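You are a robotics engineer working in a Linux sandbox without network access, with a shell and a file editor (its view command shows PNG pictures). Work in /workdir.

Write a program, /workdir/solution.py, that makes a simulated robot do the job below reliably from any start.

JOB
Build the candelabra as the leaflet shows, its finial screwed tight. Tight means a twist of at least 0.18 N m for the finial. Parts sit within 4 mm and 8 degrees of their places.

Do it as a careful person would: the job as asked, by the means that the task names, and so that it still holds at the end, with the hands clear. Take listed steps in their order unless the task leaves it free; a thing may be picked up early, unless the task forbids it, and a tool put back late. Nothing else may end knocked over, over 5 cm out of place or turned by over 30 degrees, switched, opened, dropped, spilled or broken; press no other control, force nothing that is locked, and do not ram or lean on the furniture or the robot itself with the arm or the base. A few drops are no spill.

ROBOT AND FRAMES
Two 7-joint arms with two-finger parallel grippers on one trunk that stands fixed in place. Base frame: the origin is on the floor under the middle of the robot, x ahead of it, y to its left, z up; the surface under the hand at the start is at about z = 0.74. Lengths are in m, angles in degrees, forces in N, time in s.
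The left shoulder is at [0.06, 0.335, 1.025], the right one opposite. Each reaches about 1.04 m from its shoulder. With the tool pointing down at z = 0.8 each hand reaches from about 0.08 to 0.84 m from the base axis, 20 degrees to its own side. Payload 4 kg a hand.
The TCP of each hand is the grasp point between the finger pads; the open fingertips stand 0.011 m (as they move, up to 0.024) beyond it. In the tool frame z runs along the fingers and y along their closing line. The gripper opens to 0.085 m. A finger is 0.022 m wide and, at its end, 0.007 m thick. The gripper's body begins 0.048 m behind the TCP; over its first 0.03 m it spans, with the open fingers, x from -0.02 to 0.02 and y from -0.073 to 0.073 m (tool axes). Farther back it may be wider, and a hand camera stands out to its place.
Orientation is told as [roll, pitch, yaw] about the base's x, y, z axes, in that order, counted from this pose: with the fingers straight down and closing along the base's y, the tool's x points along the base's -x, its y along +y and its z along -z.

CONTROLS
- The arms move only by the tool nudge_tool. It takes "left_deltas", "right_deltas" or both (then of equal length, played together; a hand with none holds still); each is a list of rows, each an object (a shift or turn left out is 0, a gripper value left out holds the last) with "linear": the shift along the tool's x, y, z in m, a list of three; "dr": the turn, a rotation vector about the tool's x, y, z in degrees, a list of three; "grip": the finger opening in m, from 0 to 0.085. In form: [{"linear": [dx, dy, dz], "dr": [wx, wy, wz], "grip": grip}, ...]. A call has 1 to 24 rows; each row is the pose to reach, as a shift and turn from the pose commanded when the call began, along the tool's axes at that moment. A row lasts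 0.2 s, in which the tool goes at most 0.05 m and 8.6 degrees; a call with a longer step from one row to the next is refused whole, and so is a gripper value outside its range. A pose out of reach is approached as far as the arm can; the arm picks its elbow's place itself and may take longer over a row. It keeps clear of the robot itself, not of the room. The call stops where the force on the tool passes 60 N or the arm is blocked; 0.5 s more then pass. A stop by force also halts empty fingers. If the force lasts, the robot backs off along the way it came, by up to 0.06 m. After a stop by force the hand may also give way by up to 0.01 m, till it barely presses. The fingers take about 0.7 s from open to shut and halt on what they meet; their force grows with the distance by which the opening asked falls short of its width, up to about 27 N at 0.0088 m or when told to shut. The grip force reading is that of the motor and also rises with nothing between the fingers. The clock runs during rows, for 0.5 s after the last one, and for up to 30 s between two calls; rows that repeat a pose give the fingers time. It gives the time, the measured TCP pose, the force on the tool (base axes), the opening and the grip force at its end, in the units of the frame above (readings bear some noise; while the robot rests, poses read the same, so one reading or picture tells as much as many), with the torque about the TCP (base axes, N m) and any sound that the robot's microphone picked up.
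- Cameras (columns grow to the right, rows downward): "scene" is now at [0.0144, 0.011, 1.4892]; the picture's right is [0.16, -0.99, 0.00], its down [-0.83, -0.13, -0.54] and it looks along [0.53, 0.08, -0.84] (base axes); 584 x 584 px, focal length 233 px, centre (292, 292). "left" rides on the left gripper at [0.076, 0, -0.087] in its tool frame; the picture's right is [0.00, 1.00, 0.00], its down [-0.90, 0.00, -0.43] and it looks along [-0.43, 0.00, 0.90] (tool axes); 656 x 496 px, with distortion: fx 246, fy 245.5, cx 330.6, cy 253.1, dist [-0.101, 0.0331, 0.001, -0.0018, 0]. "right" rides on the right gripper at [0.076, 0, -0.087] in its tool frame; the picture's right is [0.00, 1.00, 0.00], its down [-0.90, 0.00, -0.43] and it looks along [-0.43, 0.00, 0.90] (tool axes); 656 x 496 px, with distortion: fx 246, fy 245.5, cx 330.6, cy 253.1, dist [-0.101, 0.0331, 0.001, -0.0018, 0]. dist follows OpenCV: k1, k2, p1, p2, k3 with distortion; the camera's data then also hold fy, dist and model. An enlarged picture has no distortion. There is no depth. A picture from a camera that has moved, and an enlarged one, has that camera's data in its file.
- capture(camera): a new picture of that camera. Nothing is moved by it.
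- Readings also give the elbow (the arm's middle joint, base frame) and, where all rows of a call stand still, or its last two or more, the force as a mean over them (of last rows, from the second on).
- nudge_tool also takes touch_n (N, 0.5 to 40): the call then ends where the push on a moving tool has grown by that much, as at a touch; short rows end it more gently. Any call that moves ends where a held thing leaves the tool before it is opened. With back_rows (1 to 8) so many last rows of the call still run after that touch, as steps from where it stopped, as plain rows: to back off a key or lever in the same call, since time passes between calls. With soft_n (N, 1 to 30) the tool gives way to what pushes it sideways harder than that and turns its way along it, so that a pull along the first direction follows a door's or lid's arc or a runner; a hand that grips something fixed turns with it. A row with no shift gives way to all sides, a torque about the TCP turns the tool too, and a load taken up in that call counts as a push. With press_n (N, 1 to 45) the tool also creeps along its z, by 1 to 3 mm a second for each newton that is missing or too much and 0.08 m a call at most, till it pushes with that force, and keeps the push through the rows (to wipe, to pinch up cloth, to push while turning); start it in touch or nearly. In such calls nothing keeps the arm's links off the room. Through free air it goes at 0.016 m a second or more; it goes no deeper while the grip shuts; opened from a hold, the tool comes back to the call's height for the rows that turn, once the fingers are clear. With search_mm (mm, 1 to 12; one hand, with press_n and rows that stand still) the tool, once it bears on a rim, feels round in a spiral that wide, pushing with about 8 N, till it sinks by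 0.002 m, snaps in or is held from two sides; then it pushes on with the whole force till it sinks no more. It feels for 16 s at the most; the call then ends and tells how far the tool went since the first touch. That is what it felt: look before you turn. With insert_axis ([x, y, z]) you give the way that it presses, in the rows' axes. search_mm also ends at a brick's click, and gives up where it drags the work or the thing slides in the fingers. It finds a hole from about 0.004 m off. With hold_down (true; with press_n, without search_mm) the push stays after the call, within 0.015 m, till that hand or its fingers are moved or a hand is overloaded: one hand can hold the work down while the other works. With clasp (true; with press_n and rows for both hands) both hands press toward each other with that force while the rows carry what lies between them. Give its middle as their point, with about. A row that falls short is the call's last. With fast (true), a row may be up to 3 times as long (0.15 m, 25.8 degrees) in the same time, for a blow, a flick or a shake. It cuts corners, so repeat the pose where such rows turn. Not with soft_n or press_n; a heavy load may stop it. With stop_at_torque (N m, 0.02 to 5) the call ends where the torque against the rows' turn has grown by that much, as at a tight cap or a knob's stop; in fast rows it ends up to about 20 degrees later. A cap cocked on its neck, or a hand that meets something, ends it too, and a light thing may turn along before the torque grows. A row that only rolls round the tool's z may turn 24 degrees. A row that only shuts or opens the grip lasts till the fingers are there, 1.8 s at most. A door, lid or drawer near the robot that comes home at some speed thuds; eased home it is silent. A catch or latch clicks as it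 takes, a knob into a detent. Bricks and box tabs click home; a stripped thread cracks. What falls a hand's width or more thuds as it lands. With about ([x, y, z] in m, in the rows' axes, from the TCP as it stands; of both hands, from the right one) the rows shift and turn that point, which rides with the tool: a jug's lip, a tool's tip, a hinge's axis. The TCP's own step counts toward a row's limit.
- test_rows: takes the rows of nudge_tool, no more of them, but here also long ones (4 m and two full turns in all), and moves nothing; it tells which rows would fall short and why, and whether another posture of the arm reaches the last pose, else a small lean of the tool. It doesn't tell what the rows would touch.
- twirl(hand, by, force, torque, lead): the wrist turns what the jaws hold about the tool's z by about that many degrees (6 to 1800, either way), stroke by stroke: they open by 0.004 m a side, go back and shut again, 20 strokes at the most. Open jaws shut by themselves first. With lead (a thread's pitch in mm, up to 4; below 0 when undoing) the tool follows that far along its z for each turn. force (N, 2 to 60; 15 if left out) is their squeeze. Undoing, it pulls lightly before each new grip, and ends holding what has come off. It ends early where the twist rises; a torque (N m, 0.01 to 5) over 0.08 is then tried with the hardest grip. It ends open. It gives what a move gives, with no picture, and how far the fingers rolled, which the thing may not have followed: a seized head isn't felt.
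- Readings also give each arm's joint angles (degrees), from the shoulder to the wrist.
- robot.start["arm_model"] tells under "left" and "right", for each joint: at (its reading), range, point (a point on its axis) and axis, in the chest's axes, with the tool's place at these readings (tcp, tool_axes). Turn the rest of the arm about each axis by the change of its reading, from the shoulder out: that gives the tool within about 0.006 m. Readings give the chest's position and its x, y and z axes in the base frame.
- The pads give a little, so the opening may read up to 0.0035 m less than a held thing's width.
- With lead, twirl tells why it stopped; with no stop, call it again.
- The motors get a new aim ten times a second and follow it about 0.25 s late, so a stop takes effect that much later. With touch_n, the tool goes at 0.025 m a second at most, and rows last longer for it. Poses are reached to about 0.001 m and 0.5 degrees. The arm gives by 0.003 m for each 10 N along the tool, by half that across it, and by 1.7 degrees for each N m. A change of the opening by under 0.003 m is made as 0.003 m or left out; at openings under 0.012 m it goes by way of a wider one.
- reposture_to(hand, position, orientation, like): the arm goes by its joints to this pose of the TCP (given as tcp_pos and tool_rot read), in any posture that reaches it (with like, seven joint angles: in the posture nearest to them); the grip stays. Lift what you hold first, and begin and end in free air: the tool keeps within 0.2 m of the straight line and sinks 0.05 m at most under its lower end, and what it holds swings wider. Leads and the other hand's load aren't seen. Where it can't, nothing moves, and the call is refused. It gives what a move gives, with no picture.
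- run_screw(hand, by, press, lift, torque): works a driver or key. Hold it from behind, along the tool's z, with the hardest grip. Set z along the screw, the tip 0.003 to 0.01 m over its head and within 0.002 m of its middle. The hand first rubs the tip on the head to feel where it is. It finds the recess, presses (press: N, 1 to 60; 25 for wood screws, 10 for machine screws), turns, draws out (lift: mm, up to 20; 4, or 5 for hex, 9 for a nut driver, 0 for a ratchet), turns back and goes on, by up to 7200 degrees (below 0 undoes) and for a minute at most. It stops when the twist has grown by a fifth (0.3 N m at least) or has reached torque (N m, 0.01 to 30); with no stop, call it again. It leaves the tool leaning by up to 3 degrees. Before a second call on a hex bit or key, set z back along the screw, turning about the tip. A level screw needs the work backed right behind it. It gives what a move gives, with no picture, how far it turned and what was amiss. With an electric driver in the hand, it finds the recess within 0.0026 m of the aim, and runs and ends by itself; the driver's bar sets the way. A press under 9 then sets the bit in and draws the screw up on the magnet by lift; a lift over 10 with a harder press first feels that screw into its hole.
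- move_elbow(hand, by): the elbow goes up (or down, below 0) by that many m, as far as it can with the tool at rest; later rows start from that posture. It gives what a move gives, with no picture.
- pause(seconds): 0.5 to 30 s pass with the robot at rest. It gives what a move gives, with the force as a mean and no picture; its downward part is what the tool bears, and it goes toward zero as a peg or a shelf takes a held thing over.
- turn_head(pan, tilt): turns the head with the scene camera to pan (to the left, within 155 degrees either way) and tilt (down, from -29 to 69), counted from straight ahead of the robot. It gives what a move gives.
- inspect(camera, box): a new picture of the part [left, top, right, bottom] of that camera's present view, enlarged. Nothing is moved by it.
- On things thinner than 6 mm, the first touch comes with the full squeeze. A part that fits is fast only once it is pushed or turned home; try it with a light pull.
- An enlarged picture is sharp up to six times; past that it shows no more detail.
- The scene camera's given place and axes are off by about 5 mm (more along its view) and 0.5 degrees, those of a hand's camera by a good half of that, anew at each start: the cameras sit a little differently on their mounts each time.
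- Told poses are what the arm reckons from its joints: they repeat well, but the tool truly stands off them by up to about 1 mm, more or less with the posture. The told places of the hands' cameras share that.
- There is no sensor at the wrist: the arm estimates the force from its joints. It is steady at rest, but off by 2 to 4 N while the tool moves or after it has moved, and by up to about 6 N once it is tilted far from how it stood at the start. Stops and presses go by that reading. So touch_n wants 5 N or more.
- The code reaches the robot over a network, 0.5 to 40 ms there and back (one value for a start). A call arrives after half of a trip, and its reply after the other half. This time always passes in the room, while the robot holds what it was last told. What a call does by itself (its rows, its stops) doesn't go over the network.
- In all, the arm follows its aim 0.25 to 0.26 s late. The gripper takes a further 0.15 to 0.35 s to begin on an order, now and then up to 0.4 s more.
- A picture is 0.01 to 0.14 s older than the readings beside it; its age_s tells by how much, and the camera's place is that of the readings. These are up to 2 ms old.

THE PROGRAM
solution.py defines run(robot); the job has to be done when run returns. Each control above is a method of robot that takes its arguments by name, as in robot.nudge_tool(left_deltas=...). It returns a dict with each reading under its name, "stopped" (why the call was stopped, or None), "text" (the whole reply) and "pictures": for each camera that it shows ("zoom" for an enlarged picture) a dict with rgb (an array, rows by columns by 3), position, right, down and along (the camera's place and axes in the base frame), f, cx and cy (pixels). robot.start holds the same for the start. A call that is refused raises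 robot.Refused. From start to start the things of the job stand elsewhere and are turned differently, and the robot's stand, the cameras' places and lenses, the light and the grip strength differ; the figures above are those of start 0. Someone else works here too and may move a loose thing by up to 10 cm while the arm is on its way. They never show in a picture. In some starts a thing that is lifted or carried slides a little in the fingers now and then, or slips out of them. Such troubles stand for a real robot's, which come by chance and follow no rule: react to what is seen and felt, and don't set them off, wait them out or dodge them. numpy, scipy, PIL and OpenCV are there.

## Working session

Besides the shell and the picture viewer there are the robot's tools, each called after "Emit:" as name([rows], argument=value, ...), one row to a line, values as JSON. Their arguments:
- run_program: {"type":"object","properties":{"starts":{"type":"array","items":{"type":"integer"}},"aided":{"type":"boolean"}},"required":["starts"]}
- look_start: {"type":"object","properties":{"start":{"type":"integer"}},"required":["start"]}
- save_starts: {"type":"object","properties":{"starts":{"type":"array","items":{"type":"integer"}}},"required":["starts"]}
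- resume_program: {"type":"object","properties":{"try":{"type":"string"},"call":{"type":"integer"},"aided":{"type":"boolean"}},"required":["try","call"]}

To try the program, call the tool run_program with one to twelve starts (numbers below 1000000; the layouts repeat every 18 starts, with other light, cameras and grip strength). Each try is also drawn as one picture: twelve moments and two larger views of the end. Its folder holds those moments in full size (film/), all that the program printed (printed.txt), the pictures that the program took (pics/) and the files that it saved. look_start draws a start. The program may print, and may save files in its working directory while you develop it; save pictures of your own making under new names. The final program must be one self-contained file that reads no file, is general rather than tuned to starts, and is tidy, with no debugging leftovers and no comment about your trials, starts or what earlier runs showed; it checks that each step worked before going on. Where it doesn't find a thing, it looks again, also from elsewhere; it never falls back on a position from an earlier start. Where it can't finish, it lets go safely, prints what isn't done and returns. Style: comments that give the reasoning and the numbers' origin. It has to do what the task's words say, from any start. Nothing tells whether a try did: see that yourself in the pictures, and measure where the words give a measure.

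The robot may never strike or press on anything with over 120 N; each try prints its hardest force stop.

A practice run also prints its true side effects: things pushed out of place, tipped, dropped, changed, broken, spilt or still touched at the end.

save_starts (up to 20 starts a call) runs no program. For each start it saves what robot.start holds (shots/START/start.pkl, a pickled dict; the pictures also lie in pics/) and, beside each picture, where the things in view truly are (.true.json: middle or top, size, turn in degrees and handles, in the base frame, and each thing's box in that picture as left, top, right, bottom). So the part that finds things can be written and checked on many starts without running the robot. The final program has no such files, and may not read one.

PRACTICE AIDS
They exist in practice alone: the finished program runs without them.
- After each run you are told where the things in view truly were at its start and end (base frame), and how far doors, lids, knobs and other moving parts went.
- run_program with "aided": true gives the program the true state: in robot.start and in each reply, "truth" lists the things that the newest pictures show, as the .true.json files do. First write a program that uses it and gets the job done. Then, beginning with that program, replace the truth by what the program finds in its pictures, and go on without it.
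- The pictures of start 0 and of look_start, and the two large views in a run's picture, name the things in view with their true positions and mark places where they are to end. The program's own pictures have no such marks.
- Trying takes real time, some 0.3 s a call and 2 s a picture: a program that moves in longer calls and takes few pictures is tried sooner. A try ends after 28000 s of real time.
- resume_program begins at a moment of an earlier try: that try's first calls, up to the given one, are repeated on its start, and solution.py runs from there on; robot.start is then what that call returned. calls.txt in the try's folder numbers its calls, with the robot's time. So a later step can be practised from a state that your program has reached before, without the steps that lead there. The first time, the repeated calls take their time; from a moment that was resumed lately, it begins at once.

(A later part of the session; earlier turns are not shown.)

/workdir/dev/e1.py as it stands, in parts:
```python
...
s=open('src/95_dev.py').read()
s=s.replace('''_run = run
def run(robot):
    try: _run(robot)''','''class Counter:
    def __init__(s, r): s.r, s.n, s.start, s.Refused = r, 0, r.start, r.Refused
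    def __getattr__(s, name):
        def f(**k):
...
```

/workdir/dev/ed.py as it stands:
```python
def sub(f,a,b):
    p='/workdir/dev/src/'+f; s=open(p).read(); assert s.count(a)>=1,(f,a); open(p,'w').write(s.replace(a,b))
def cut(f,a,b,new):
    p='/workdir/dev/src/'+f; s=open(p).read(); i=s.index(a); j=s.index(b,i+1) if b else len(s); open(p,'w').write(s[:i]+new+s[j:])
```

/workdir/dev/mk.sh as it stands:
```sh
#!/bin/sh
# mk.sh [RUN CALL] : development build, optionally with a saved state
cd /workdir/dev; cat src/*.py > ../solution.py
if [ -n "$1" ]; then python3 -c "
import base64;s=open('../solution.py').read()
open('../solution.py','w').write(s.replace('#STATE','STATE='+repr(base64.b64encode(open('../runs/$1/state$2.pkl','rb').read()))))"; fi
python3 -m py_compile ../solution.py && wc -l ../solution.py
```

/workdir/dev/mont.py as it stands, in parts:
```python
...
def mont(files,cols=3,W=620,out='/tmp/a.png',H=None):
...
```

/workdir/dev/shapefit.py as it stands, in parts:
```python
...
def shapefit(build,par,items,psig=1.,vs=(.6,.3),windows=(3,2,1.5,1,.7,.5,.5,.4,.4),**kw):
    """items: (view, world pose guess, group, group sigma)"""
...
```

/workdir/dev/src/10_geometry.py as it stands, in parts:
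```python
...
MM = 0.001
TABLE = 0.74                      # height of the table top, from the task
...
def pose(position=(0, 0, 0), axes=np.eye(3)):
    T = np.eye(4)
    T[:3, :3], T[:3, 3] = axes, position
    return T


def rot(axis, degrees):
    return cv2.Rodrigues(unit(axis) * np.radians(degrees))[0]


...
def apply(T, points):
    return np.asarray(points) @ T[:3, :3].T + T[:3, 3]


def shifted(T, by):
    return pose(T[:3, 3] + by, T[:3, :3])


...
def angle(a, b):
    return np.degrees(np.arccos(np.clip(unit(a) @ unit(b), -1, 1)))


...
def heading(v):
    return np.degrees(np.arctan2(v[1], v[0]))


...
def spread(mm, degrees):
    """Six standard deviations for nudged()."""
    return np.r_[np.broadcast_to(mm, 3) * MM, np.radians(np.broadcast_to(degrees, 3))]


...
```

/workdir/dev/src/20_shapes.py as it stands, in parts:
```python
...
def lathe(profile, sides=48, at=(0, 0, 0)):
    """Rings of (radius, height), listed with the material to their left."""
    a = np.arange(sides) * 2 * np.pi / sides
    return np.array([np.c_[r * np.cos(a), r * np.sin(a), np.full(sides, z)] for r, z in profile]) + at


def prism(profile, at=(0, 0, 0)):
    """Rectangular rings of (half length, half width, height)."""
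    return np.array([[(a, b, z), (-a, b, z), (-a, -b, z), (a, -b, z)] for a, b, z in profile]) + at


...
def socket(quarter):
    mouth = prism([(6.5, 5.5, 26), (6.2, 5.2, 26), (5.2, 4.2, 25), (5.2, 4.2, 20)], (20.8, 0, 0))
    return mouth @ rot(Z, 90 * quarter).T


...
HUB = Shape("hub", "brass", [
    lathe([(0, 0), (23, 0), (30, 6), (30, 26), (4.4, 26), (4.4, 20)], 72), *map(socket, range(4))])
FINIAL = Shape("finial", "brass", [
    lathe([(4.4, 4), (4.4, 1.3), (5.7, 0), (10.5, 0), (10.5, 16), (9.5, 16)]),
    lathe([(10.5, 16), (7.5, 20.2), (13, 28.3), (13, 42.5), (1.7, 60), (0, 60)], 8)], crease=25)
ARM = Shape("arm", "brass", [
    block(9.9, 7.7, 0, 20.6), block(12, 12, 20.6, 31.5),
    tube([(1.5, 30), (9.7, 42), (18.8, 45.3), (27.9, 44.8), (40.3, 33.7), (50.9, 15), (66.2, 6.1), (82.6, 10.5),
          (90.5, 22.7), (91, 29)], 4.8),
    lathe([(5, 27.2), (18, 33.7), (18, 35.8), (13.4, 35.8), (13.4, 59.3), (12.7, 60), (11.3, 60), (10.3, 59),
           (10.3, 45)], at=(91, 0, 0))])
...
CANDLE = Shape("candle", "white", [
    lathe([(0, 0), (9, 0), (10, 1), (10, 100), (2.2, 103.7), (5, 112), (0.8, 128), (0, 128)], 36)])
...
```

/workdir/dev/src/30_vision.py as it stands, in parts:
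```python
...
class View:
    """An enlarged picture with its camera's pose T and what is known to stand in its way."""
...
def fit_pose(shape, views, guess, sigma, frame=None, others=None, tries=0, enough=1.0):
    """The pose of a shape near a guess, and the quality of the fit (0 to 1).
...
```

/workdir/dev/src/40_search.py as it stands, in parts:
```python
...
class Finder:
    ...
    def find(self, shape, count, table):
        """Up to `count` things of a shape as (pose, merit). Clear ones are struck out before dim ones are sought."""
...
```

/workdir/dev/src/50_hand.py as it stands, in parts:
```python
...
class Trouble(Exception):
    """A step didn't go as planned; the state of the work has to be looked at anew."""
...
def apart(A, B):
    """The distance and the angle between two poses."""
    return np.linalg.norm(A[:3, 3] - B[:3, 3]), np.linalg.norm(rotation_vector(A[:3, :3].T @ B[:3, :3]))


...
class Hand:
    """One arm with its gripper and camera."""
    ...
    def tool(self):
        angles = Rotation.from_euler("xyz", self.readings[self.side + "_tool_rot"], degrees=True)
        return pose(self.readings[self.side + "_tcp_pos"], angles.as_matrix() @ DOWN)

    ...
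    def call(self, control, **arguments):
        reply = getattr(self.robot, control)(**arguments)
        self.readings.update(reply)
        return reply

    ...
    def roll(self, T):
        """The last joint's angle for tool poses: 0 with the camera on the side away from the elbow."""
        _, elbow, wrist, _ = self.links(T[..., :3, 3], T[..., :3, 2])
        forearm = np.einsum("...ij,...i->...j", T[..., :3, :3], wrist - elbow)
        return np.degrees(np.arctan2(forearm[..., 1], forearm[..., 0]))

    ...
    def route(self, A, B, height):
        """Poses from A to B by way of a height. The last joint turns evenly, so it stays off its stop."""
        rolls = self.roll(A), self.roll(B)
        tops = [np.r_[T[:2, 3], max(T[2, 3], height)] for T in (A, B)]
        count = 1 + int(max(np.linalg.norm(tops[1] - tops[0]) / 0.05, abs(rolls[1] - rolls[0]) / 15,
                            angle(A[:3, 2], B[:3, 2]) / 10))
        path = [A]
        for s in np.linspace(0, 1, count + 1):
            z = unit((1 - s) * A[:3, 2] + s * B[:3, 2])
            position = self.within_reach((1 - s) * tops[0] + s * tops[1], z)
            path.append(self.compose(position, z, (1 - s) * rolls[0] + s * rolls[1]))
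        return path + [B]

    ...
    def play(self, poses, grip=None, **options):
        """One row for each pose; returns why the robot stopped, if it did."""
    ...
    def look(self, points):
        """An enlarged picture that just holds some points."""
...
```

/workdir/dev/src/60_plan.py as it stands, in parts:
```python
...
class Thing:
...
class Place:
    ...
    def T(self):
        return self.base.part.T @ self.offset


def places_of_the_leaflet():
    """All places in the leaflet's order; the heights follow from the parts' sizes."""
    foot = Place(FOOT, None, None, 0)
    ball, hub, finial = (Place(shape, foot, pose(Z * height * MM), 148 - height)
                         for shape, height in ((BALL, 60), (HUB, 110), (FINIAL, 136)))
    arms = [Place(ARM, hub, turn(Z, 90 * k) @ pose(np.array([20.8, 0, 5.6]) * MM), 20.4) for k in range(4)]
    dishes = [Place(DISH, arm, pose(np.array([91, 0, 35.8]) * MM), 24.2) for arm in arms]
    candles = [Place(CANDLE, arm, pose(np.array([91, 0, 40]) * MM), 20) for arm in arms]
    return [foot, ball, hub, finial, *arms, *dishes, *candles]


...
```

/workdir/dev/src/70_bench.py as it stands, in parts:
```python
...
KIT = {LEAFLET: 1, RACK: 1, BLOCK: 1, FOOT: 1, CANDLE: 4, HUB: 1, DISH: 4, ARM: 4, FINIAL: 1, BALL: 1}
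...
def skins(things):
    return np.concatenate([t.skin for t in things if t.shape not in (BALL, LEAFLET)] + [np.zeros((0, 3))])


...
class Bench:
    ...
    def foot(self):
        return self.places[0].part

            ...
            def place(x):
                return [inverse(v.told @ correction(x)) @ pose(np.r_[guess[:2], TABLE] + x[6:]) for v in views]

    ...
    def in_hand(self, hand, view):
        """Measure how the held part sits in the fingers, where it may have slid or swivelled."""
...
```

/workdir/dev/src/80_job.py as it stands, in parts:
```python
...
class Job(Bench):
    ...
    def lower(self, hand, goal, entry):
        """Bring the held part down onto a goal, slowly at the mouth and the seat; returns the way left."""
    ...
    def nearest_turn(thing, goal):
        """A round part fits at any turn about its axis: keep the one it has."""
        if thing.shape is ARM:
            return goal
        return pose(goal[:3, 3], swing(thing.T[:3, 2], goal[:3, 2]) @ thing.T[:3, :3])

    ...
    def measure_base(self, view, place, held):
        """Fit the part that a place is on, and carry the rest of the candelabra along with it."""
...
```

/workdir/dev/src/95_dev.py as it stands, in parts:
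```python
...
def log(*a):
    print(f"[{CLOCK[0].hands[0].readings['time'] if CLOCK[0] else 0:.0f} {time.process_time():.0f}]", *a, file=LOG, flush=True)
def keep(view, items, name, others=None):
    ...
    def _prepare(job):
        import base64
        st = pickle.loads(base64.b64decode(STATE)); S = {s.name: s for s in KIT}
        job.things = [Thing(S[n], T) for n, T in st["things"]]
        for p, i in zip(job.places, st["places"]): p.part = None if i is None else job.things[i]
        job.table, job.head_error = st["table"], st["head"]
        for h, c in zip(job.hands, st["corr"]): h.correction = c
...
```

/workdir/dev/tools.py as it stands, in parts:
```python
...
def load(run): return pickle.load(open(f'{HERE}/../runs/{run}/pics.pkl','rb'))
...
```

```bash
cd /workdir/dev/src; cat 80_job.py; cat ../ed.py ../tools.py ../mont.py
```

```text
# ---------------------------------------------------------------- the job

class Job(Bench):

    # -------- choosing what to do

    def hub_turn(self):
        """The hub's heading at which the arms will be in easy reach and over nothing else."""
        axis = self.foot.T[:3, 3]
        around = np.concatenate([t.cloud for t in self.things if t not in self.built and t.shape is not HUB
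                                 and t.shape not in (RACK, BLOCK)])

        def cost(yaw):
            cups = axis + 0.112 * np.array([along(yaw + 90 * k) for k in range(4)])
            reach = np.linalg.norm((cups - self.hands[0].shoulder)[:, :2], axis=1).max()
            free = min(np.linalg.norm((around - cup)[:, :2], axis=1).min() for cup in cups)
            return max(reach - 0.6, 0) + 0.5 * max(0.08 - free, 0)

        return min(range(0, 90, 5), key=cost)

    def seats(self, thing):
        """The goals at which a part can be built in: each free place, at each turn that suits it."""
        goals = []
        for place in (p for p in self.places if p.shape is thing.shape and not p.part and p.base.part):
            T = place.T
            if thing.shape is HUB:
                T = pose(T[:3, 3], rot(Z, self.hub_turn()))
            spins = {ARM: (0,), HUB: range(0, 360, 90)}.get(thing.shape, ROUND)
            # Far places first: later the arm would have to reach over the near ones.
            nearness = -3 * np.linalg.norm(T[:3, 3] - self.hands[0].shoulder) * (thing.shape is CANDLE)
            goals += [(T @ turn(Z, spin), place, nearness) for spin in spins]
        return goals

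    def spots(self, thing, standing):
        """Goals on free stretches of the table that are in easy reach: upright, or lying as it does now."""
        shape = thing.shape
        tree = cKDTree(Room(self.others(thing)).points[:, :2])
        rated = []
        for xy in itertools.product(np.arange(0.25, 0.72, 0.04), np.arange(-0.45, 0.46, 0.04)):
            free = min(tree.query(xy)[0], cv2.pointPolygonTest(self.table, xy, True)) - shape.radius * (0.3 if shape is CANDLE else 1)
            reach = np.linalg.norm([xy - h.shoulder[:2] for h in self.hands], axis=1)
            if free > 0.02 and np.linalg.norm(xy - self.foot.middle[:2]) > 0.14 + shape.radius:
                rated.append((8 * max(0.06 - free, 0) + 3 * max(reach.max() - 0.66, 0) * (shape is not ARM)
                              + 3 * max(abs(reach.min() - 0.5) - 0.1, 0) + np.linalg.norm(xy - thing.middle[:2]), xy))
        chosen = []
        for cost, xy in sorted(rated):
            if len(chosen) < 12 and all(np.hypot(*np.subtract(xy, other)) > 0.07 for _, other in chosen):
                chosen.append((cost, xy))
        up = shape.upright if standing else thing.T[2, :3]
        return [(resting(shape, up, yaw, xy), None, cost) for cost, xy in chosen for yaw in ROUND]

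    def first_plan(self, thing, goals):
        """The best plan that the robot itself thinks it can follow."""
        if not goals:
            return None
        room = Room(self.others(thing))
        for plan in itertools.islice(plans(self.hands, thing, goals, self.others(thing)), 8):
            hand, lift, over = plan.hand, plan.lift(plan.pick), plan.over(plan.put)
            there = Room(self.things).route(hand, hand.tool, backed(plan.pick, HOVER), plan.opening)
            load = box_round(apply(inverse(plan.grip.tool), thing.shape.cloud))
            carry = there and room.route(hand, lift[-1], over, plan.grip.width, load)
            if carry and hand.can_follow([*there[1:], plan.pick, *lift[:-1], *carry, plan.put]):
                return plan
            log("  rejected", hand.side, bool(there), bool(carry))
        return None

    def plan_for(self, thing):
        """Build the part in if one grip will do; else stand it up, or lay it where it can be stood up."""
        plan = self.first_plan(thing, self.seats(thing))
        return plan or self.first_plan(thing, self.spots(thing, True)) or self.first_plan(thing, self.spots(thing, False))

    # -------- taking and setting down

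    def take(self, thing, planner):
        """Look at a thing from just above, take it and lift it. Returns the plan that was followed."""
        plan, looked = planner(thing), False
        for _ in range(5):
            if plan is None:
                raise Trouble(f"no way to take the {thing.shape.name}")
            hand, hover = plan.hand, backed(plan.pick, HOVER)
            log("plan", thing.shape.name, hand.side, "tilt", round(angle(plan.pick[:3, 2], -Z)), round(angle(plan.put[:3, 2], -Z)), "roll", round(hand.roll(plan.pick)), round(hand.roll(plan.put)), "open", plan.opening, plan.release, "cost", round(plan.cost, 2), "to", np.round(plan.goal[:3, 3], 3), bool(plan.place))
            distance, degrees = apart(hand.tool, hover)
            if looked and distance < 0.035 and degrees < 32:
                break
            self.travel(hand, hover, plan.opening)
            if not self.close_look(hand, thing):
                raise Trouble(f"the {thing.shape.name} isn't where it was")
            plan, looked = planner(thing), True
        else:
            raise Trouble(f"no grip on the {thing.shape.name} bears a closer look")
        hand.move([hover, backed(plan.pick, 0.05)], 0.025, plan.opening)
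        hand.move([plan.pick], 0.005, touch_n=8)
        hand.set_fingers(0)
        log("  gripped", hand.opening, posture_text(hand))
        # The pads give, so the opening reads up to 3.5 mm too little.
        if not -4.5 * MM < hand.opening - plan.grip.width < 3 * MM:
            hand.set_fingers(plan.opening)
            raise Trouble(f"the fingers didn't close on the {thing.shape.name}")
        hand.held, hand.hold = thing, inverse(hand.tool) @ thing.T
        hand.hold[1, 3] = inverse(plan.grip.tool)[1, 3]  # the fingers have centred it
        lift = plan.lift(hand.tool)
        hand.move(lift[:1], 0.008)
        if lift[1:]:
            hand.move(lift[1:], 0.02)
        return plan

    def lower(self, hand, goal, entry):
        """Bring the held part down onto a goal, slowly at the mouth and the seat; returns the way left."""
        put, up = goal @ inverse(hand.hold), goal[:3, 2] if entry else Z
        hand.move([shifted(put, up * (entry + 0.02)), shifted(put, up * (entry + 4 * MM))], 0.015)
        log("  above", np.round((hand.tool[:3, 3] - put[:3, 3]) * 1e3, 1))
        # The arm stops 0.25 s late and is 3.3 N/mm stiff: at 1 mm a row it adds 4 N to the 6 N of the touch.
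        mouth = np.arange(entry + 2.5 * MM, max(entry - 5 * MM, 3 * MM), -1.5 * MM)
        shaft = np.arange(entry - 8 * MM, 4 * MM, -4 * MM)
        heights = np.r_[mouth, shaft, np.arange(3 * MM, -1.6 * MM, -1 * MM)]
        stopped = hand.play([shifted(put, up * h) for h in heights], touch_n=6)
        left = (hand.tool[:3, 3] - put[:3, 3]) @ up
        log("  lowered", np.round((hand.tool[:3, 3] - put[:3, 3]) * 1e3, 1), stopped, hand.readings[hand.side + "_wrist_force"], posture_text(hand))
        return left

    def let_go(self, hand, opening):
        """Open the fingers and draw them back; the part stays where it was held."""
        hand.held.T = hand.tool @ hand.hold
        hand.held = None
        hand.set_fingers(opening)
        hand.move([backed(hand.tool, 0.03), backed(hand.tool, HOVER)], 0.02)

    def set_down(self, plan):
        hand, thing = plan.hand, plan.thing
        self.travel(hand, plan.over(plan.put))
        view = hand.look(np.r_[apply(hand.tool @ hand.hold, thing.shape.cloud), apply(plan.goal, thing.shape.cloud)])
        self.in_hand(hand, view)
        keep(view, [(thing.shape, thing.T)], "down_" + thing.shape.name)
        if self.lower(hand, self.nearest_turn(thing, plan.goal), 0) > 4 * MM:
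            raise Trouble(f"something is in the way where the {thing.shape.name} was to be set down")
        self.let_go(hand, plan.release)

    @staticmethod
    def nearest_turn(thing, goal):
        """A round part fits at any turn about its axis: keep the one it has."""
        if thing.shape is ARM:
            return goal
        return pose(goal[:3, 3], swing(thing.T[:3, 2], goal[:3, 2]) @ thing.T[:3, :3])

    # -------- building in

    def measure_base(self, view, place, held):
        """Fit the part that a place is on, and carry the rest of the candelabra along with it."""
        base = place.base.part
        others = skins([t for t in self.built if t is not base] + [held])
        sigma = {FOOT: spread((3, 3, 1), 0.1), HUB: spread((3, 3, 1), (0.3, 0.3, 3)), ARM: spread((3, 3, 1.5), 1.5)}[base.shape]
        T, quality = fit_pose(base.shape, [view], base.T, sigma, others=others, tries=10, enough=0.55)
        log("  base", base.shape.name, np.round((T - base.T)[:3, 3] * 1e3, 1), round(apart(T, base.T)[1], 1), "at", np.round(T[:3, 3], 4), "q", round(quality, 2))
        keep(view, [(base.shape, T), (held.shape, held.T)], "over_" + held.shape.name, others)
        if quality < 0.35:
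            raise Trouble(f"the {base.shape.name} isn't where it was")
        shift = (T - base.T)[:3, 3] * (1, 1, 0)
        for thing in self.built:
            thing.T = shifted(thing.T, shift * (base.shape is not ARM))
        base.T = T

    def insert(self, plan):
        """Seat the held part, aiming by one picture that shows both it and its place."""
        hand, thing, place = plan.hand, plan.thing, plan.place
        for attempt in range(4):
            self.travel(hand, plan.over(plan.put))
            view = hand.look(np.r_[apply(hand.tool @ hand.hold, thing.shape.cloud), place.base.part.cloud])
            self.in_hand(hand, view)
            self.measure_base(view, place, thing)
            left = self.lower(hand, self.nearest_turn(thing, place.T), place.entry)
            if thing.shape is FINIAL or left < 2.5 * MM:
                return
            hand.move([shifted(hand.tool, Z * (place.entry - left + 0.015))], 0.008)
        raise Trouble(f"the {thing.shape.name} doesn't go into its place")

    def seated(self, view, place):
        """Fit a built part, and tell whether it sits at its place."""
        thing = place.part
        goal = self.nearest_turn(thing, place.T)
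        others = skins([t for t in self.built if t is not thing])
        T, quality = fit_pose(thing.shape, [view], goal, spread(1.5, 2), others=others, tries=6, enough=thing.shape.good)
        distance = np.linalg.norm(apply(T, thing.shape.centre) - apply(goal, thing.shape.centre))
        log("  seated", thing.shape.name, np.round((T - goal)[:3, 3] * 1e3, 1), round(apart(T, goal)[1], 1), "q", round(quality, 2))
        keep(view, [(thing.shape, T)], "seated_" + thing.shape.name, others)
        thing.T = T
        return quality > 0.5 * thing.shape.good and distance < 3.5 * MM and apart(T, goal)[1] < 7

    def screw(self, hand):
        for _ in range(4):
            reply = hand.call("twirl", hand=hand.side, by=1800, force=20, torque=0.3, lead=1.25)
            log("TWIRL", reply["text"][:900])
            keep(hand.look(cube(hand.tool[:3, 3] - 0.03 * Z, 0.04)), [], "twirl")
            if reply["stopped"]:
                break

    def install(self, shape):
        """One step nearer to having a part of this shape built in."""
        loose = self.loose(shape)
        if not loose:
            raise Trouble(f"no {shape.name} is to be found")
        plan = self.take(min(loose, key=lambda t: (t.tilt > 35, np.linalg.norm(t.middle - self.foot.middle))), self.plan_for)
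        hand, thing, place = plan.hand, plan.thing, plan.place
        if place is None:
            return self.set_down(plan)
        self.insert(plan)
        if shape is FINIAL:
            self.screw(hand)
        self.let_go(hand, plan.release)
        place.part = thing
        if not self.seated(hand.look(cube(thing.middle, 0.7 * shape.radius)), place):
            log("NOT SEATED")

    def recover(self):
        """Free the hands, and find out anew where everything is."""
        for hand in self.hands:
            if hand.held and hand.opening < 4 * MM:
                self.things.remove(hand.held)
                hand.held = None
            if hand.held:
                raise Trouble("still holding")
            if Room(self.things).clearance(hand, hand.tool, hand.opening) < 0.02:
                hand.move([backed(hand.tool, 0.05)], 0.01)
        self.survey()

    def prepare(self):
        self.survey()
        feet = [self.calibrate(hand) for hand in self.hands[::-1]]
        self.head_error = (np.mean(feet, axis=0) - self.foot.T[:3, 3]) * (1, 1, 0)
        for thing in self.things:
            thing.T = shifted(thing.T, self.head_error)
        self.table = self.table + self.head_error[:2].astype(np.float32)

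    def build(self):
        self.prepare()
        troubles = 0
        while todo := [p for p in self.places if not p.part]:
            checkpoint(self)
            try:
                self.install(todo[0].shape)
            except Trouble as trouble:
                log("TROUBLE", trouble)
                troubles += 1
                if troubles > 3:
                    raise
                self.recover()
        for hand in self.hands:
            self.travel(hand, hand.park)


def run(robot):
    Job(robot).build()
def sub(f,a,b):
    p='/workdir/dev/src/'+f; s=open(p).read(); assert s.count(a)>=1,(f,a); open(p,'w').write(s.replace(a,b))
def cut(f,a,b,new):
    p='/workdir/dev/src/'+f; s=open(p).read(); i=s.index(a); j=s.index(b,i+1) if b else len(s); open(p,'w').write(s[:i]+new+s[j:])
import glob,os,sys,pickle,json,time,numpy as np,cv2
HERE=os.path.dirname(os.path.abspath(__file__))
def source(upto='99'): return ''.join(open(f).read() for f in sorted(glob.glob(HERE+'/src/*.py')) if os.path.basename(f)[:2]<=upto)
def log(*a): print(*a)
def keep(*a): pass
exec(compile(source('90'),'src','exec'))
from mont import mont
def load(run): return pickle.load(open(f'{HERE}/../runs/{run}/pics.pkl','rb'))
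def overlay(view,items,scale=1,im=None,others=None):
    if im is None:
        im=view.rgb[:,:,::-1]; im=np.clip(im*max(1,110/im.mean()),0,255).astype('u1'); im=cv2.resize(im,None,fx=scale,fy=scale,interpolation=cv2.INTER_CUBIC)
    for shape,T in items:
        C=inverse(view.T)@T
        i,n,o=contour(shape,C,None if others is None else apply(inverse(view.T),others)); s=apply(C,shape.points[i]); k=view.shows(s)
        for p,oo in zip((view.project(s)[k]+.5)*scale-.5,o[k]): cv2.circle(im,(int(p[0]*8),int(p[1]*8)),6,(0,255,0) if oo else (255,255,0),-1,cv2.LINE_AA,3)
    return im
def show(T,shape=None):
    p=T[:3,3] if shape is None else apply(T,shape.centre)
    return f'{np.round(p*1000,1)} yaw {heading(T[:3,0]):.1f} tilt {angle(T[:3,2],Z):.1f}'
import sys,cv2,numpy as np
def mont(files,cols=3,W=620,out='/tmp/a.png',H=None):
    ims=[cv2.imread(f) if isinstance(f,str) else f for f in files]
    H=H or int(W*max(i.shape[0]/i.shape[1] for i in ims))
    rows=-(-len(ims)//cols); M=np.zeros((rows*H,cols*W,3),np.uint8)
    for i,(f,im) in enumerate(zip(files,ims)):
        s=min(W/im.shape[1],H/im.shape[0]); im=cv2.resize(im,None,fx=s,fy=s,interpolation=cv2.INTER_AREA if s<1 else cv2.INTER_CUBIC)[:H,:W].copy()
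        if isinstance(f,str): cv2.putText(im,f.split('/')[-1][:-4],(4,16),0,.55,(0,255,255),1)
        M[(i//cols)*H:(i//cols)*H+im.shape[0],(i%cols)*W:(i%cols)*W+im.shape[1]]=im
    cv2.imwrite(out,M)
if __name__=='__main__': mont(sys.argv[3:],int(sys.argv[1]),int(sys.argv[2]))
```

```bash
cd /workdir/runs/009_start0; python3 ../../dev/mont.py 3 620 k024*.jpg k026*.jpg k027*.jpg k029*.jpg k014*.jpg k022*.jpg; for s in 3 10; do grep -A400 "seated finial" ../009_start$s/log.txt | grep -v kept | cut -c1-110 | head -32;  grep -E "^(stopped|fingers rolled|strokes)" ../009_start$s/log.txt; done
```

```text
[349 26]   seated finial [ 0.7 -1.1 -0. ] 9.0 q 0.37
[349 26] NOT SEATED
[349 26] CHECKPOINT 113
[349 27] plan arm right tilt 2 0 roll -31 -47 open 0.0276 0.0276 cost 0.29 to [ 0.43  -0.001  0.853] True
[353 27]   locate dish [ 0.7 -0.   0. ] at [0.6324 0.0531 0.7486] tilt 0.1 q 0.74 merit 0.61
[353 27]   locate arm [-1.2 -0.3 -1.8] at [ 0.6108 -0.0253  0.7657] tilt 2.0 q 0.64 merit 0.51
[353 27] plan arm right tilt 2 0 roll -32 -47 open 0.0276 0.0276 cost 0.08 to [ 0.43  -0.001  0.853] True
[358 27]   gripped 0.0097 q [30.1, 59.6, 5.3, 56.4, -4.6, 62.6, -22.4] roll -32 elbow off [-0.02  0.03  0.  ]
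[364 27]   in hand arm [-1.  -0.3 -1.2] 0.6 q 0.67
[364 27]   base hub [ 1.2 -1.9 -2. ] 0.2 at [ 0.4524 -0.0009  0.8458] q 0.61
[365 27]   above [ 0.2  0.4 23.7]
[367 27]   lowered [-0.4  0.6 21.5] stopped in row 5 (right hand): the force on the tool changed by as much as
[368 27]   in hand arm [ 0.3  0.4 -0.1] 0.3 q 0.67
[368 27]   base hub [ 0.2 -0.6 -0.4] 0.2 at [ 0.4525 -0.0015  0.8454] q 0.6
[370 27]   above [-1.1  0.8 24.1]
[372 27]   lowered [-0.3  0.2  3.7] stopped in row 12 (right hand): the force on the tool changed by as much a
[375 27]   in hand arm [ 0.  -0.1  0. ] 0.1 q 0.67
[375 27]   base hub [-0.2  0.4 -0.4] 0.1 at [ 0.4523 -0.0011  0.8451] q 0.58
[376 27]   above [ 0.5  0.6 24.7]
[379 27]   lowered [-0.5 -0.1  4. ] stopped in row 13 (right hand): the force on the tool changed by as much a
[381 27]   in hand arm [ 0.2 -0.2 -0.7] 0.3 q 0.69
[381 27]   base hub [ 0.1 -0.8  0.2] 0.1 at [ 0.4524 -0.0018  0.8453] q 0.62
[383 27]   above [-0.4  0.9 24.2]
[386 27]   lowered [-0.7  0.7  4.3] stopped in row 12 (right hand): the force on the tool changed by as much a
[387 27] TROUBLE the arm doesn't go into its place
[387 27] Traceback (most recent call last):
  File "solution.py", line 1522, in build
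    self.install(todo[0].shape)
    ~~~~~~~~~~~~^^^^^^^^^^^^^^^
  File "solution.py", line 1488, in install
    self.insert(plan)
    ~~~~~~~~~~~^^^^^^
fingers rolled: 920.0
strokes: 6
fingers rolled: 720.0
strokes: 5
fingers rolled: 502.0
strokes: 5
stopped: the twist at the wrist rose to the torque a
[341 21]   seated finial [-0.2 -0.1 -0.2] 1.2 q 0.8
[341 21] CHECKPOINT 102
[341 21] plan arm left tilt 2 1 roll 38 57 open 0.0276 0.0276 cost 0.3 to [ 0.47  -0.036  0.853] True
[345 21]   locate arm [ 4.  -2.6 -3.5] at [ 0.3275 -0.2325  0.7669] tilt 6.9 q 0.6 merit 0.42
[345 22]   locate arm [ 4.4 -1.8 -8.6] at [ 0.3352 -0.115   0.766 ] tilt 2.2 q 0.63 merit 0.49
[345 22] plan arm left tilt 2 1 roll 37 57 open 0.0276 0.0276 cost 0.09 to [ 0.47  -0.036  0.853] True
[351 22]   gripped 0.0097 q [54.3, 47.0, -5.1, 86.0, 6.7, 45.4, -34.1] roll 37 elbow off [-0. -0.  0.]
[355 22]   in hand arm [-1.2 -1.  -0.5] 0.9 q 0.64
[355 23]   base hub [ 1.   0.4 -1.7] 0.5 at [ 0.4917 -0.0334  0.8456] q 0.55
[356 23]   above [ 0.2 -0.2 24.3]
[359 23]   lowered [-0.9 -0.6  3.6] stopped in row 11 (left hand): the force on the tool changed by as much as
[362 23]   in hand arm [0.  0.4 0.2] 0.1 q 0.64
[362 23]   base hub [-0.2 -0.3 -0.3] 0.1 at [ 0.4915 -0.0337  0.8453] q 0.57
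[363 23]   above [ 0.5 -0.4 23.3]
[366 23]   lowered [-1.3 -0.2  3.5] stopped in row 13 (left hand): the force on the tool changed by as much as
[369 23]   in hand arm [ 0.1 -0.2 -0.2] 0.1 q 0.67
[369 23]   base hub [-0.1  0.1  0.1] 0.1 at [ 0.4914 -0.0335  0.8453] q 0.57
[370 23]   above [ 0.4 -0.8 24.4]
[373 23]   lowered [-0.8  0.1  3.7] stopped in row 12 (left hand): the force on the tool changed by as much as
[375 23]   in hand arm [-0.1  0.1  0.5] 0.3 q 0.62
[375 23]   base hub [ 0.1 -0.1 -0.2] 0.1 at [ 0.4915 -0.0336  0.8451] q 0.52
[377 23]   above [ 0.5  0.1 23.9]
[380 23]   lowered [-1.2  0.1  3.3] stopped in row 13 (left hand): the force on the tool changed by as much as
[382 23] TROUBLE the arm doesn't go into its place
[382 23] Traceback (most recent call last):
  File "solution.py", line 1522, in build
    self.install(todo[0].shape)
    ~~~~~~~~~~~~^^^^^^^^^^^^^^^
  File "solution.py", line 1488, in install
    self.insert(plan)
    ~~~~~~~~~~~^^^^^^
  File "solution.py", line 1457, in insert
fingers rolled: 850.0
strokes: 6
fingers rolled: 720.0
strokes: 5
fingers rolled: 598.0
strokes: 6
stopped: the twist at the wrist rose to the torque ask
```

View /tmp/a.png

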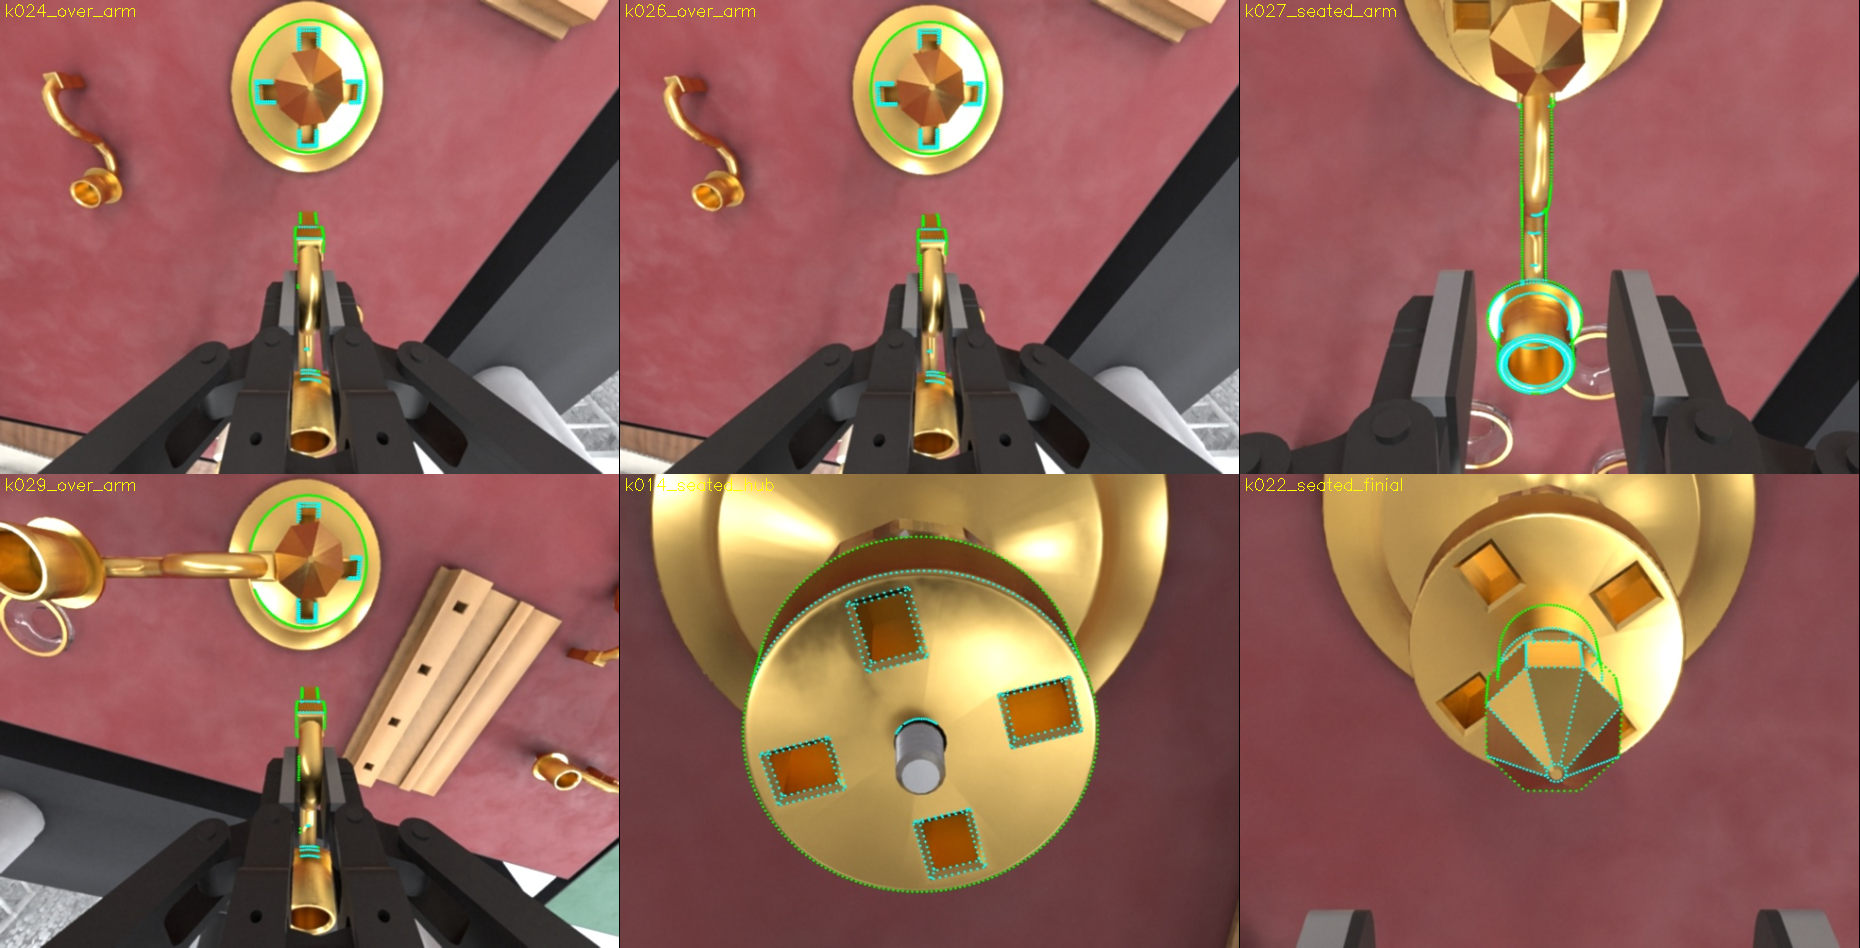

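```bash
cd /workdir/dev; cat > t11.py <<'E'
from tools import *
class R:
    def __init__(s,st): s.st=st
    def capture(s,camera): return s.st
for n in range(18):
    st=pickle.load(open(f'../shots/{n}/start.pkl','rb'))
    out=[]
    for side in ('left','right'):
        h=Hand(R(st),dict(st),side); q=st[side+'_joint angles']
        out.append(f"{np.round(h.tool[:3,3],2)} q3 {q[2]:.0f} q5 {q[4]:.0f} q7 {q[6]:.0f} roll {h.roll(h.tool):.0f}")
    print(n,*out)
E
python3 t11.py; cat ../runs/009_start7/calls.txt | cut -c1-200; grep -n "rose to" -r ../runs/009_start0/calls.txt | cut -c1-300; cat shapefit.py | head -40
```

```text
0 [0.51 0.2  1.01] q3 -32 q5 14 q7 151 roll -153 [ 0.5  -0.2   0.99] q3 -50 q5 25 q7 142 roll 153
1 [0.44 0.12 1.05] q3 -32 q5 11 q7 141 roll -142 [ 0.51 -0.19  0.99] q3 -46 q5 23 q7 142 roll 152
2 [0.38 0.02 1.04] q3 -26 q5 9 q7 127 roll -128 [ 0.47 -0.43  1.04] q3 61 q5 -20 q7 -145 roll -179
3 [0.51 0.19 1.03] q3 -54 q5 26 q7 141 roll -153 [ 0.5  -0.22  1.03] q3 -66 q5 31 q7 139 roll 155
4 [0.51 0.18 1.  ] q3 -43 q5 22 q7 143 roll -152 [ 0.42 -0.18  1.07] q3 -48 q5 12 q7 145 roll 147
5 [0.43 0.15 1.05] q3 -41 q5 13 q7 142 roll -144 [ 0.46 -0.3   1.06] q3 -84 q5 33 q7 141 roll 163
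6 [0.46 0.06 0.99] q3 -22 q5 11 q7 136 roll -137 [ 0.48 -0.42  1.  ] q3 76 q5 -33 q7 -134 roll 179
7 [0.45 0.08 1.03] q3 -27 q5 11 q7 138 roll -139 [ 0.57 -0.38  0.99] q3 68 q5 -38 q7 -143 roll 176
8 [0.44 0.13 1.07] q3 -32 q5 10 q7 143 roll -143 [ 0.44 -0.15  1.05] q3 -42 q5 14 q7 141 roll 144
9 [0.49 0.23 1.01] q3 -51 q5 23 q7 146 roll -155 [ 0.48 -0.26  1.  ] q3 -68 q5 31 q7 140 roll 158
10 [0.45 0.08 1.08] q3 -20 q5 8 q7 141 roll -139 [ 0.46 -0.29  1.04] q3 -86 q5 38 q7 137 roll 162
11 [0.49 0.22 1.01] q3 -47 q5 21 q7 148 roll -155 [ 0.48 -0.26  1.02] q3 -80 q5 38 q7 134 roll 159
12 [0.51 0.2  1.02] q3 -36 q5 16 q7 150 roll -153 [ 0.49 -0.24  1.01] q3 -62 q5 29 q7 142 roll 157
13 [0.54 0.08 0.99] q3 -26 q5 16 q7 141 roll -145 [ 0.52 -0.34  1.  ] q3 -67 q5 35 q7 150 roll 169
14 [0.44 0.14 1.05] q3 -39 q5 13 q7 141 roll -144 [ 0.44 -0.14  1.09] q3 -32 q5 9 q7 145 roll 144
15 [0.52 0.17 1.02] q3 -35 q5 17 q7 147 roll -151 [ 0.5  -0.22  1.01] q3 -53 q5 24 q7 144 roll 155
16 [0.46 0.05 0.99] q3 -19 q5 10 q7 137 roll -136 [ 0.56 -0.42  1.  ] q3 66 q5 -37 q7 -141 roll 180
17 [0.44 0.12 1.08] q3 -33 q5 11 q7 142 roll -142 [ 0.42 -0.18  1.07] q3 -49 q5 12 q7 145 roll 147
1 0.0 s capture
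2 0.1 s capture
3 4.9 s nudge_tool
4 7.6 s nudge_tool
5 10.5 s nudge_tool
from tools import *
FIX={h:np.load(f'{HERE}/fix0_{h}.npy') for h in('left','right')}
def raw_points(stacks,pitch,base=None):
    e=np.concatenate([Shape._edges(np.asarray(s,float)*MM) for s in stacks]); st,run=e[:,0],e[:,1]
    if base is None:
        pieces=np.ceil(np.linalg.norm(run,axis=1)/pitch-1e-6).astype(int); owner=np.repeat(np.arange(len(pieces)),pieces)
        base=owner,(np.arange(len(owner))-np.repeat(np.cumsum(pieces)-pieces,pieces)+.5)/pieces[owner]
    return st[base[0]]+base[1][:,None]*run[base[0]],base
def shapefit(build,par,items,psig=1.,vs=(.6,.3),windows=(3,2,1.5,1,.7,.5,.5,.4,.4),**kw):
    """items: (view, world pose guess, group, group sigma)"""
    keys=list(par); p0=np.array([par[k] for k in keys],float); p=p0.copy(); groups=sorted({i[2] for i in items}); n=len(keys)
    gs={i[2]:i[3] for i in items}
    sig=np.r_[np.full(n,psig),np.concatenate([gs[g] for g in groups]),np.tile(spread(*vs),len(items))]; x=np.zeros(len(sig))
    def place(x,k,c):
        v,T,g,_=items[k]; a=n+6*groups.index(g); b=n+6*len(groups)+6*k; F=pose(apply(T,c))
        return inverse(v.T)@nudged(nudged(T,x[a:a+6],F),x[b:b+6],F)
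    c=Shape('s','brass',build(**par),**kw).centre
    for w in windows:
        p=p0+x[:n]; st=build(**dict(zip(keys,p))); S=Shape('s','brass',st,**kw); P,base=raw_points(st,S.pitch)
        ms=[match(S,items[k][0],place(x,k,c),None,w*MM) for k in range(len(items))]
        def res(x,P): return np.concatenate([np.sum((items[k][0].project(apply(place(x,k,c),P[m['index']]))-m['goal'])*m['normals'],1)*m['metres'] for k,m in enumerate(ms)])
        e=res(x,P); J=[]
        for i in range(len(x)):
            d=np.zeros(len(x)); d[i]=sig[i]*.01
            J.append((res(x+d,raw_points(build(**dict(zip(keys,p+d[:n]))),S.pitch,base)[0] if i<n else P)-e)*100)
        J=np.array(J).T; L=np.concatenate([S.lengths[m['index']]*m['trust'] for m in ms]); sc=np.concatenate([.3*m['reach']*m['metres'] for m in ms]); mv=np.zeros(len(x))
        for _ in range(5):
            W=L/.002/(sc**2+(e+J@mv)**2); H=J.T*W@J+np.eye(len(x)); mv=-np.linalg.solve(H,J.T*W@e+x/sig)
        x+=mv*sig
    sd=np.sqrt(np.diag(np.linalg.inv(H)))*sig
    print(' '.join(f'{k}={a:.2f}({b:.2f})' for k,a,b in zip(keys,p0+x[:n],sd)))
    S=Shape('s','brass',build(**dict(zip(keys,p0+x[:n]))),**kw)
    Ts=[items[k][0].T@place(x,k,c) for k in range(len(items))]
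    for g in groups: print(' group',g,show([T for T,i in zip(Ts,items) if i[2]==g][0]))
    print(' q',[round(fit_pose(S,[i[0]],T,spread(.3,.3))[1],2) for i,T in zip(items,Ts)])
    return [overlay(i[0],[(S,T)]) for i,T in zip(items,Ts)]
def V(P,name,h,opening=.085,tool=True): return View(P[name],FIX[h],pose(P[name]['tool'][0],P[name]['tool'][1]) if tool else None,opening)
def pre(S,v,T,sg=spread(4,4)): return fit_pose(S,[v],T,sg,tries=10)[0]
```

```bash
cd /workdir/dev; cat >> tools.py <<'E'
SH={s.name:s for s in KIT}
def kept(path):
    d,items,things=pickle.load(open(path,'rb')); v=View.__new__(View); v.__dict__.update(d); v.rgb=v.rgb.astype('f4'); v.level=cv2.GaussianBlur(v.rgb,(0,0),3)+8
    return v,[(SH[n],T) for n,T in items],[Thing(SH[n],T) for n,T in things]
E
cat > t12.py <<'E'
from shapefit import *
def build(R,top,sr,a,b,ch,low):
    m=lambda q: prism([(a+ch+.3,b+ch+.3,top),(a+ch,b+ch,top),(a,b,top-1),(a,b,20)],(sr,0,0))@rot(Z,90*q).T
    return [lathe([(0,0),(23,0),(R,low),(R,top),(4.4,top),(4.4,20)],72),*map(m,range(4))]
par=dict(R=30,top=26,sr=20.8,a=5.2,b=4.2,ch=1,low=6)
for s in (0,3,10):
    items=[]
    for f in sorted(glob.glob(f'../runs/009_start{s}/k*_*hub.pkl')):
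        if 'over' in f: continue
        v,it,_=kept(f); T=it[0][1].copy(); T[2,3]=.85 if 'seated' in f else .74
        items.append((v,T,len(items),spread((2,2,.05),(.1,.1,2))))
    ims=shapefit(build,par,items,vs=(.1,.05))
mont(ims,2,800)
E
python3 t12.py
```

```text
R=29.80(0.11) top=24.77(0.61) sr=20.62(0.08) a=6.14(0.04) b=4.70(0.05) ch=-0.07(0.04) low=5.65(0.68)
 group 0 [487.4 222.5 740. ] yaw 21.9 tilt 0.1
 group 1 [482.9  50.8 850. ] yaw 18.8 tilt 0.5
 q [0.71, 0.76]
R=29.54(0.10) top=25.85(0.59) sr=20.62(0.07) a=5.97(0.04) b=4.99(0.03) ch=0.16(0.03) low=5.07(0.66)
 group 0 [448.2 131.4 740.1] yaw 30.7 tilt 0.1
 group 1 [ 4.533e+02 -8.000e-01  8.499e+02] yaw 5.1 tilt 0.5
 q [0.75, 0.82]
R=29.86(0.13) top=25.03(0.87) sr=20.61(0.09) a=5.18(0.04) b=3.81(0.04) ch=0.91(0.03) low=6.27(0.99)
 group 0 [816.6 204.  740. ] yaw 56.7 tilt 0.2
 group 1 [491.2 -34.2 850. ] yaw 6.5 tilt 0.8
 q [0.6, 0.73]
```

```bash
cd /workdir/dev; cat > e1.py <<'E'
from ed import *
sub('20_shapes.py','prism([(6.5, 5.5, 26), (6.2, 5.2, 26), (5.2, 4.2, 25), (5.2, 4.2, 20)], (20.8, 0, 0))','prism([(6.4, 5.3, 26), (6.1, 5, 26), (5.2, 4.1, 25), (5.2, 4.1, 20)], (20.6, 0, 0))')
sub('20_shapes.py','(30, 6), (30, 26), (4.4, 26)','(29.7, 6), (29.7, 26), (4.4, 26)')
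sub('60_plan.py','[20.8, 0, 5.6]','[20.6, 0, 5.6]')
sub('50_hand.py','''        rolls = self.roll(A), self.roll(B)
''','''        rolls = [self.roll(A), self.roll(B)]
        if max(apart(A, self.tool)) < 1e-3:  # near half a turn, only the joint's reading tells which way it is wound
            rolls[0] -= 360 * round((self.readings[self.side + "_joint angles"][6] + rolls[0]) / 360)
''')
cut('80_job.py','    def measure_base','    def insert','''    def measure_base(self, view, place, held):
        """Fit the part that a place is on, and carry the rest of the candelabra along with it."""
        base = place.base.part
        others = skins([t for t in self.built if t is not base] + [held])
        # Foot and hub stand level at known heights; an arm hangs in its socket with some play.
        sigma = spread((3, 3, 0.3), 1) if base.shape is ARM else spread((3, 3, 0.01), (0.01, 0.01, 3))
        T, quality = fit_pose(base.shape, [view], base.T, sigma, others=others, tries=10, enough=0.55)
        log("  base", base.shape.name, np.round((T - base.T)[:3, 3] * 1e3, 1), round(apart(T, base.T)[1], 1), "at", np.round(T[:3, 3], 4), "q", round(quality, 2))
        keep(view, [(base.shape, T), (held.shape, held.T)], "over_" + held.shape.name, others)
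        if quality < 0.35:
            raise Trouble(f"the {base.shape.name} isn't where it was")
        shift = (T - base.T)[:3, 3] * (1, 1, 0)
        for thing in self.built:
            thing.T = shifted(thing.T, shift * (base.shape is not ARM))
        base.T = T

''')
sub('80_job.py','''            left = self.lower(hand, self.nearest_turn(thing, place.T), place.entry)
            if thing.shape is FINIAL or left < 2.5 * MM:
                return
''','''            goal = self.nearest_turn(thing, place.T)
            left = self.lower(hand, goal, place.entry)
            if thing.shape is not FINIAL and left > 2.5 * MM:
                reply = hand.call("nudge_tool", **{hand.side + "_deltas": [{"linear": [0, 0, 0]}] * 2}, press_n=9, search_mm=3,
                                  insert_axis=(-goal[:3, 2] @ hand.tool[:3, :3]).tolist())
                left = (hand.tool @ hand.hold - goal)[2, 3]
                log("  FELT", np.round((hand.tool @ hand.hold - goal)[:3, 3] * 1e3, 1), reply["text"][reply["text"].find("head pan"):][:400])
            view = hand.look(apply(hand.tool @ hand.hold, thing.shape.cloud))
            self.in_hand(hand, view)
            keep(view, [(thing.shape, thing.T)], "home_" + thing.shape.name)
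            if thing.shape is FINIAL or left < 2.5 * MM or (thing.shape is CANDLE and left < 0.012):
                return
''')
sub('80_job.py','''        thing.T = T
        return quality > 0.5 * thing.shape.good and distance < 3.5 * MM and apart(T, goal)[1] < 7''','''        thing.T = T if thing.shape is ARM else goal
        return quality > 0.5 * thing.shape.good and distance < 3.5 * MM and angle(T[:3, 2], goal[:3, 2]) < 7''')
sub('80_job.py','''log("  lowered", np.round((hand.tool[:3, 3] - put[:3, 3]) * 1e3, 1), stopped,''','''log("  lowered", np.round((hand.tool[:3, 3] - put[:3, 3]) * 1e3, 1), stopped and stopped[30:62],''')
sub('95_dev.py','''        job.table, job.head_error''','''        if job.places[2].part:
            job.foot.T = pose(np.r_[job.foot.T[:2, 3], TABLE]); H = job.places[2].part; H.T = pose(np.r_[H.T[:2, 3], .85], rot(Z, heading(H.T[:3, 0])))
        job.table, job.head_error''')
E
python3 e1.py; ./mk.sh 009_start0 103
```

```text
1607 ../solution.py
```

Emit:
resume_program(try="009_start0", call=103)

```text
start 0: the program ran to its end; ended at 436 s after 52 calls; force stops 0; side effects: none; picture: runs/010_start0/film.png
truly, at the start (base frame, m): candelabra foot middle [0.481, 0.051, 0.814], turned -47.0 degrees; crystal ball middle [0.274, 0.256, 0.765], turned 175.0 degrees; arm hub middle [0.487, 0.223, 0.753], turned 113.0 degrees; candle arm middle [0.396, -0.322, 0.768], turned 93.0 degrees; drip dish middle [0.281, 0.381, 0.749], turned -126.0 degrees; taper candle middle [0.324, 0.462, 0.81], turned -89.0 degrees; candle arm middle [0.309, 0.011, 0.768], turned 88.0 degrees; drip dish middle [0.351, 0.277, 0.749], turned -100.0 degrees; taper candle middle [0.382, 0.463, 0.81], turned -89.0 degrees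; candle arm middle [0.562, -0.238, 0.768], turned 2.0 degrees; drip dish middle [0.459, 0.578, 0.749], turned 148.0 degrees; taper candle middle [0.44, 0.464, 0.81], turned -89.0 degrees; candle arm middle [0.66, 0.158, 0.768], turned 118.0 degrees; drip dish middle [0.41, 0.374, 0.749], turned -12.0 degrees; taper candle middle [0.498, 0.465, 0.81], turned -89.0 degrees; finial middle [0.6, 0.308, 0.753], turned -134.0 degrees
truly, at the end (base frame, m): candelabra foot middle [0.468, 0.042, 0.814], turned -63.0 degrees; crystal ball middle [0.468, 0.042, 0.825], turned 176.0 degrees; arm hub middle [0.468, 0.042, 0.863], turned 94.0 degrees; candle arm middle [0.396, -0.322, 0.768], turned 93.0 degrees; drip dish middle [0.281, 0.381, 0.749], turned -126.0 degrees; taper candle middle [0.324, 0.462, 0.81], turned -89.0 degrees; candle arm middle [0.464, 0.113, 0.885], turned 94.0 degrees; drip dish middle [0.351, 0.277, 0.749], turned -100.0 degrees; taper candle middle [0.382, 0.463, 0.81], turned -89.0 degrees; candle arm middle [0.562, -0.238, 0.768], turned 2.0 degrees; drip dish middle [0.459, 0.578, 0.749], turned 148.0 degrees; taper candle middle [0.44, 0.464, 0.81], turned -89.0 degrees; candle arm middle [0.397, 0.037, 0.885], turned -176.0 degrees; drip dish middle [0.41, 0.374, 0.749], turned -12.0 degrees; taper candle middle [0.498, 0.465, 0.81], turned -89.0 degrees; finial middle [0.468, 0.042, 0.906], turned 35.0 degrees
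^^^^^^^
  File "solution.py", line 1121, in travel
    hand.move(path[1:], grip=grip)
    ~~~~~~~~~^^^^^^^^^^^^^^^^^^^^^
  File "solution.py", line 789, in move
    raise Trouble(f"the {self.side} hand didn't arrive: {stopped or 'it fell short'}")
<run_path>.Trouble: the left hand didn't arrive: stopped in row 4 (left hand): the held thing left the tool; the commanded pose is now the measured one
```

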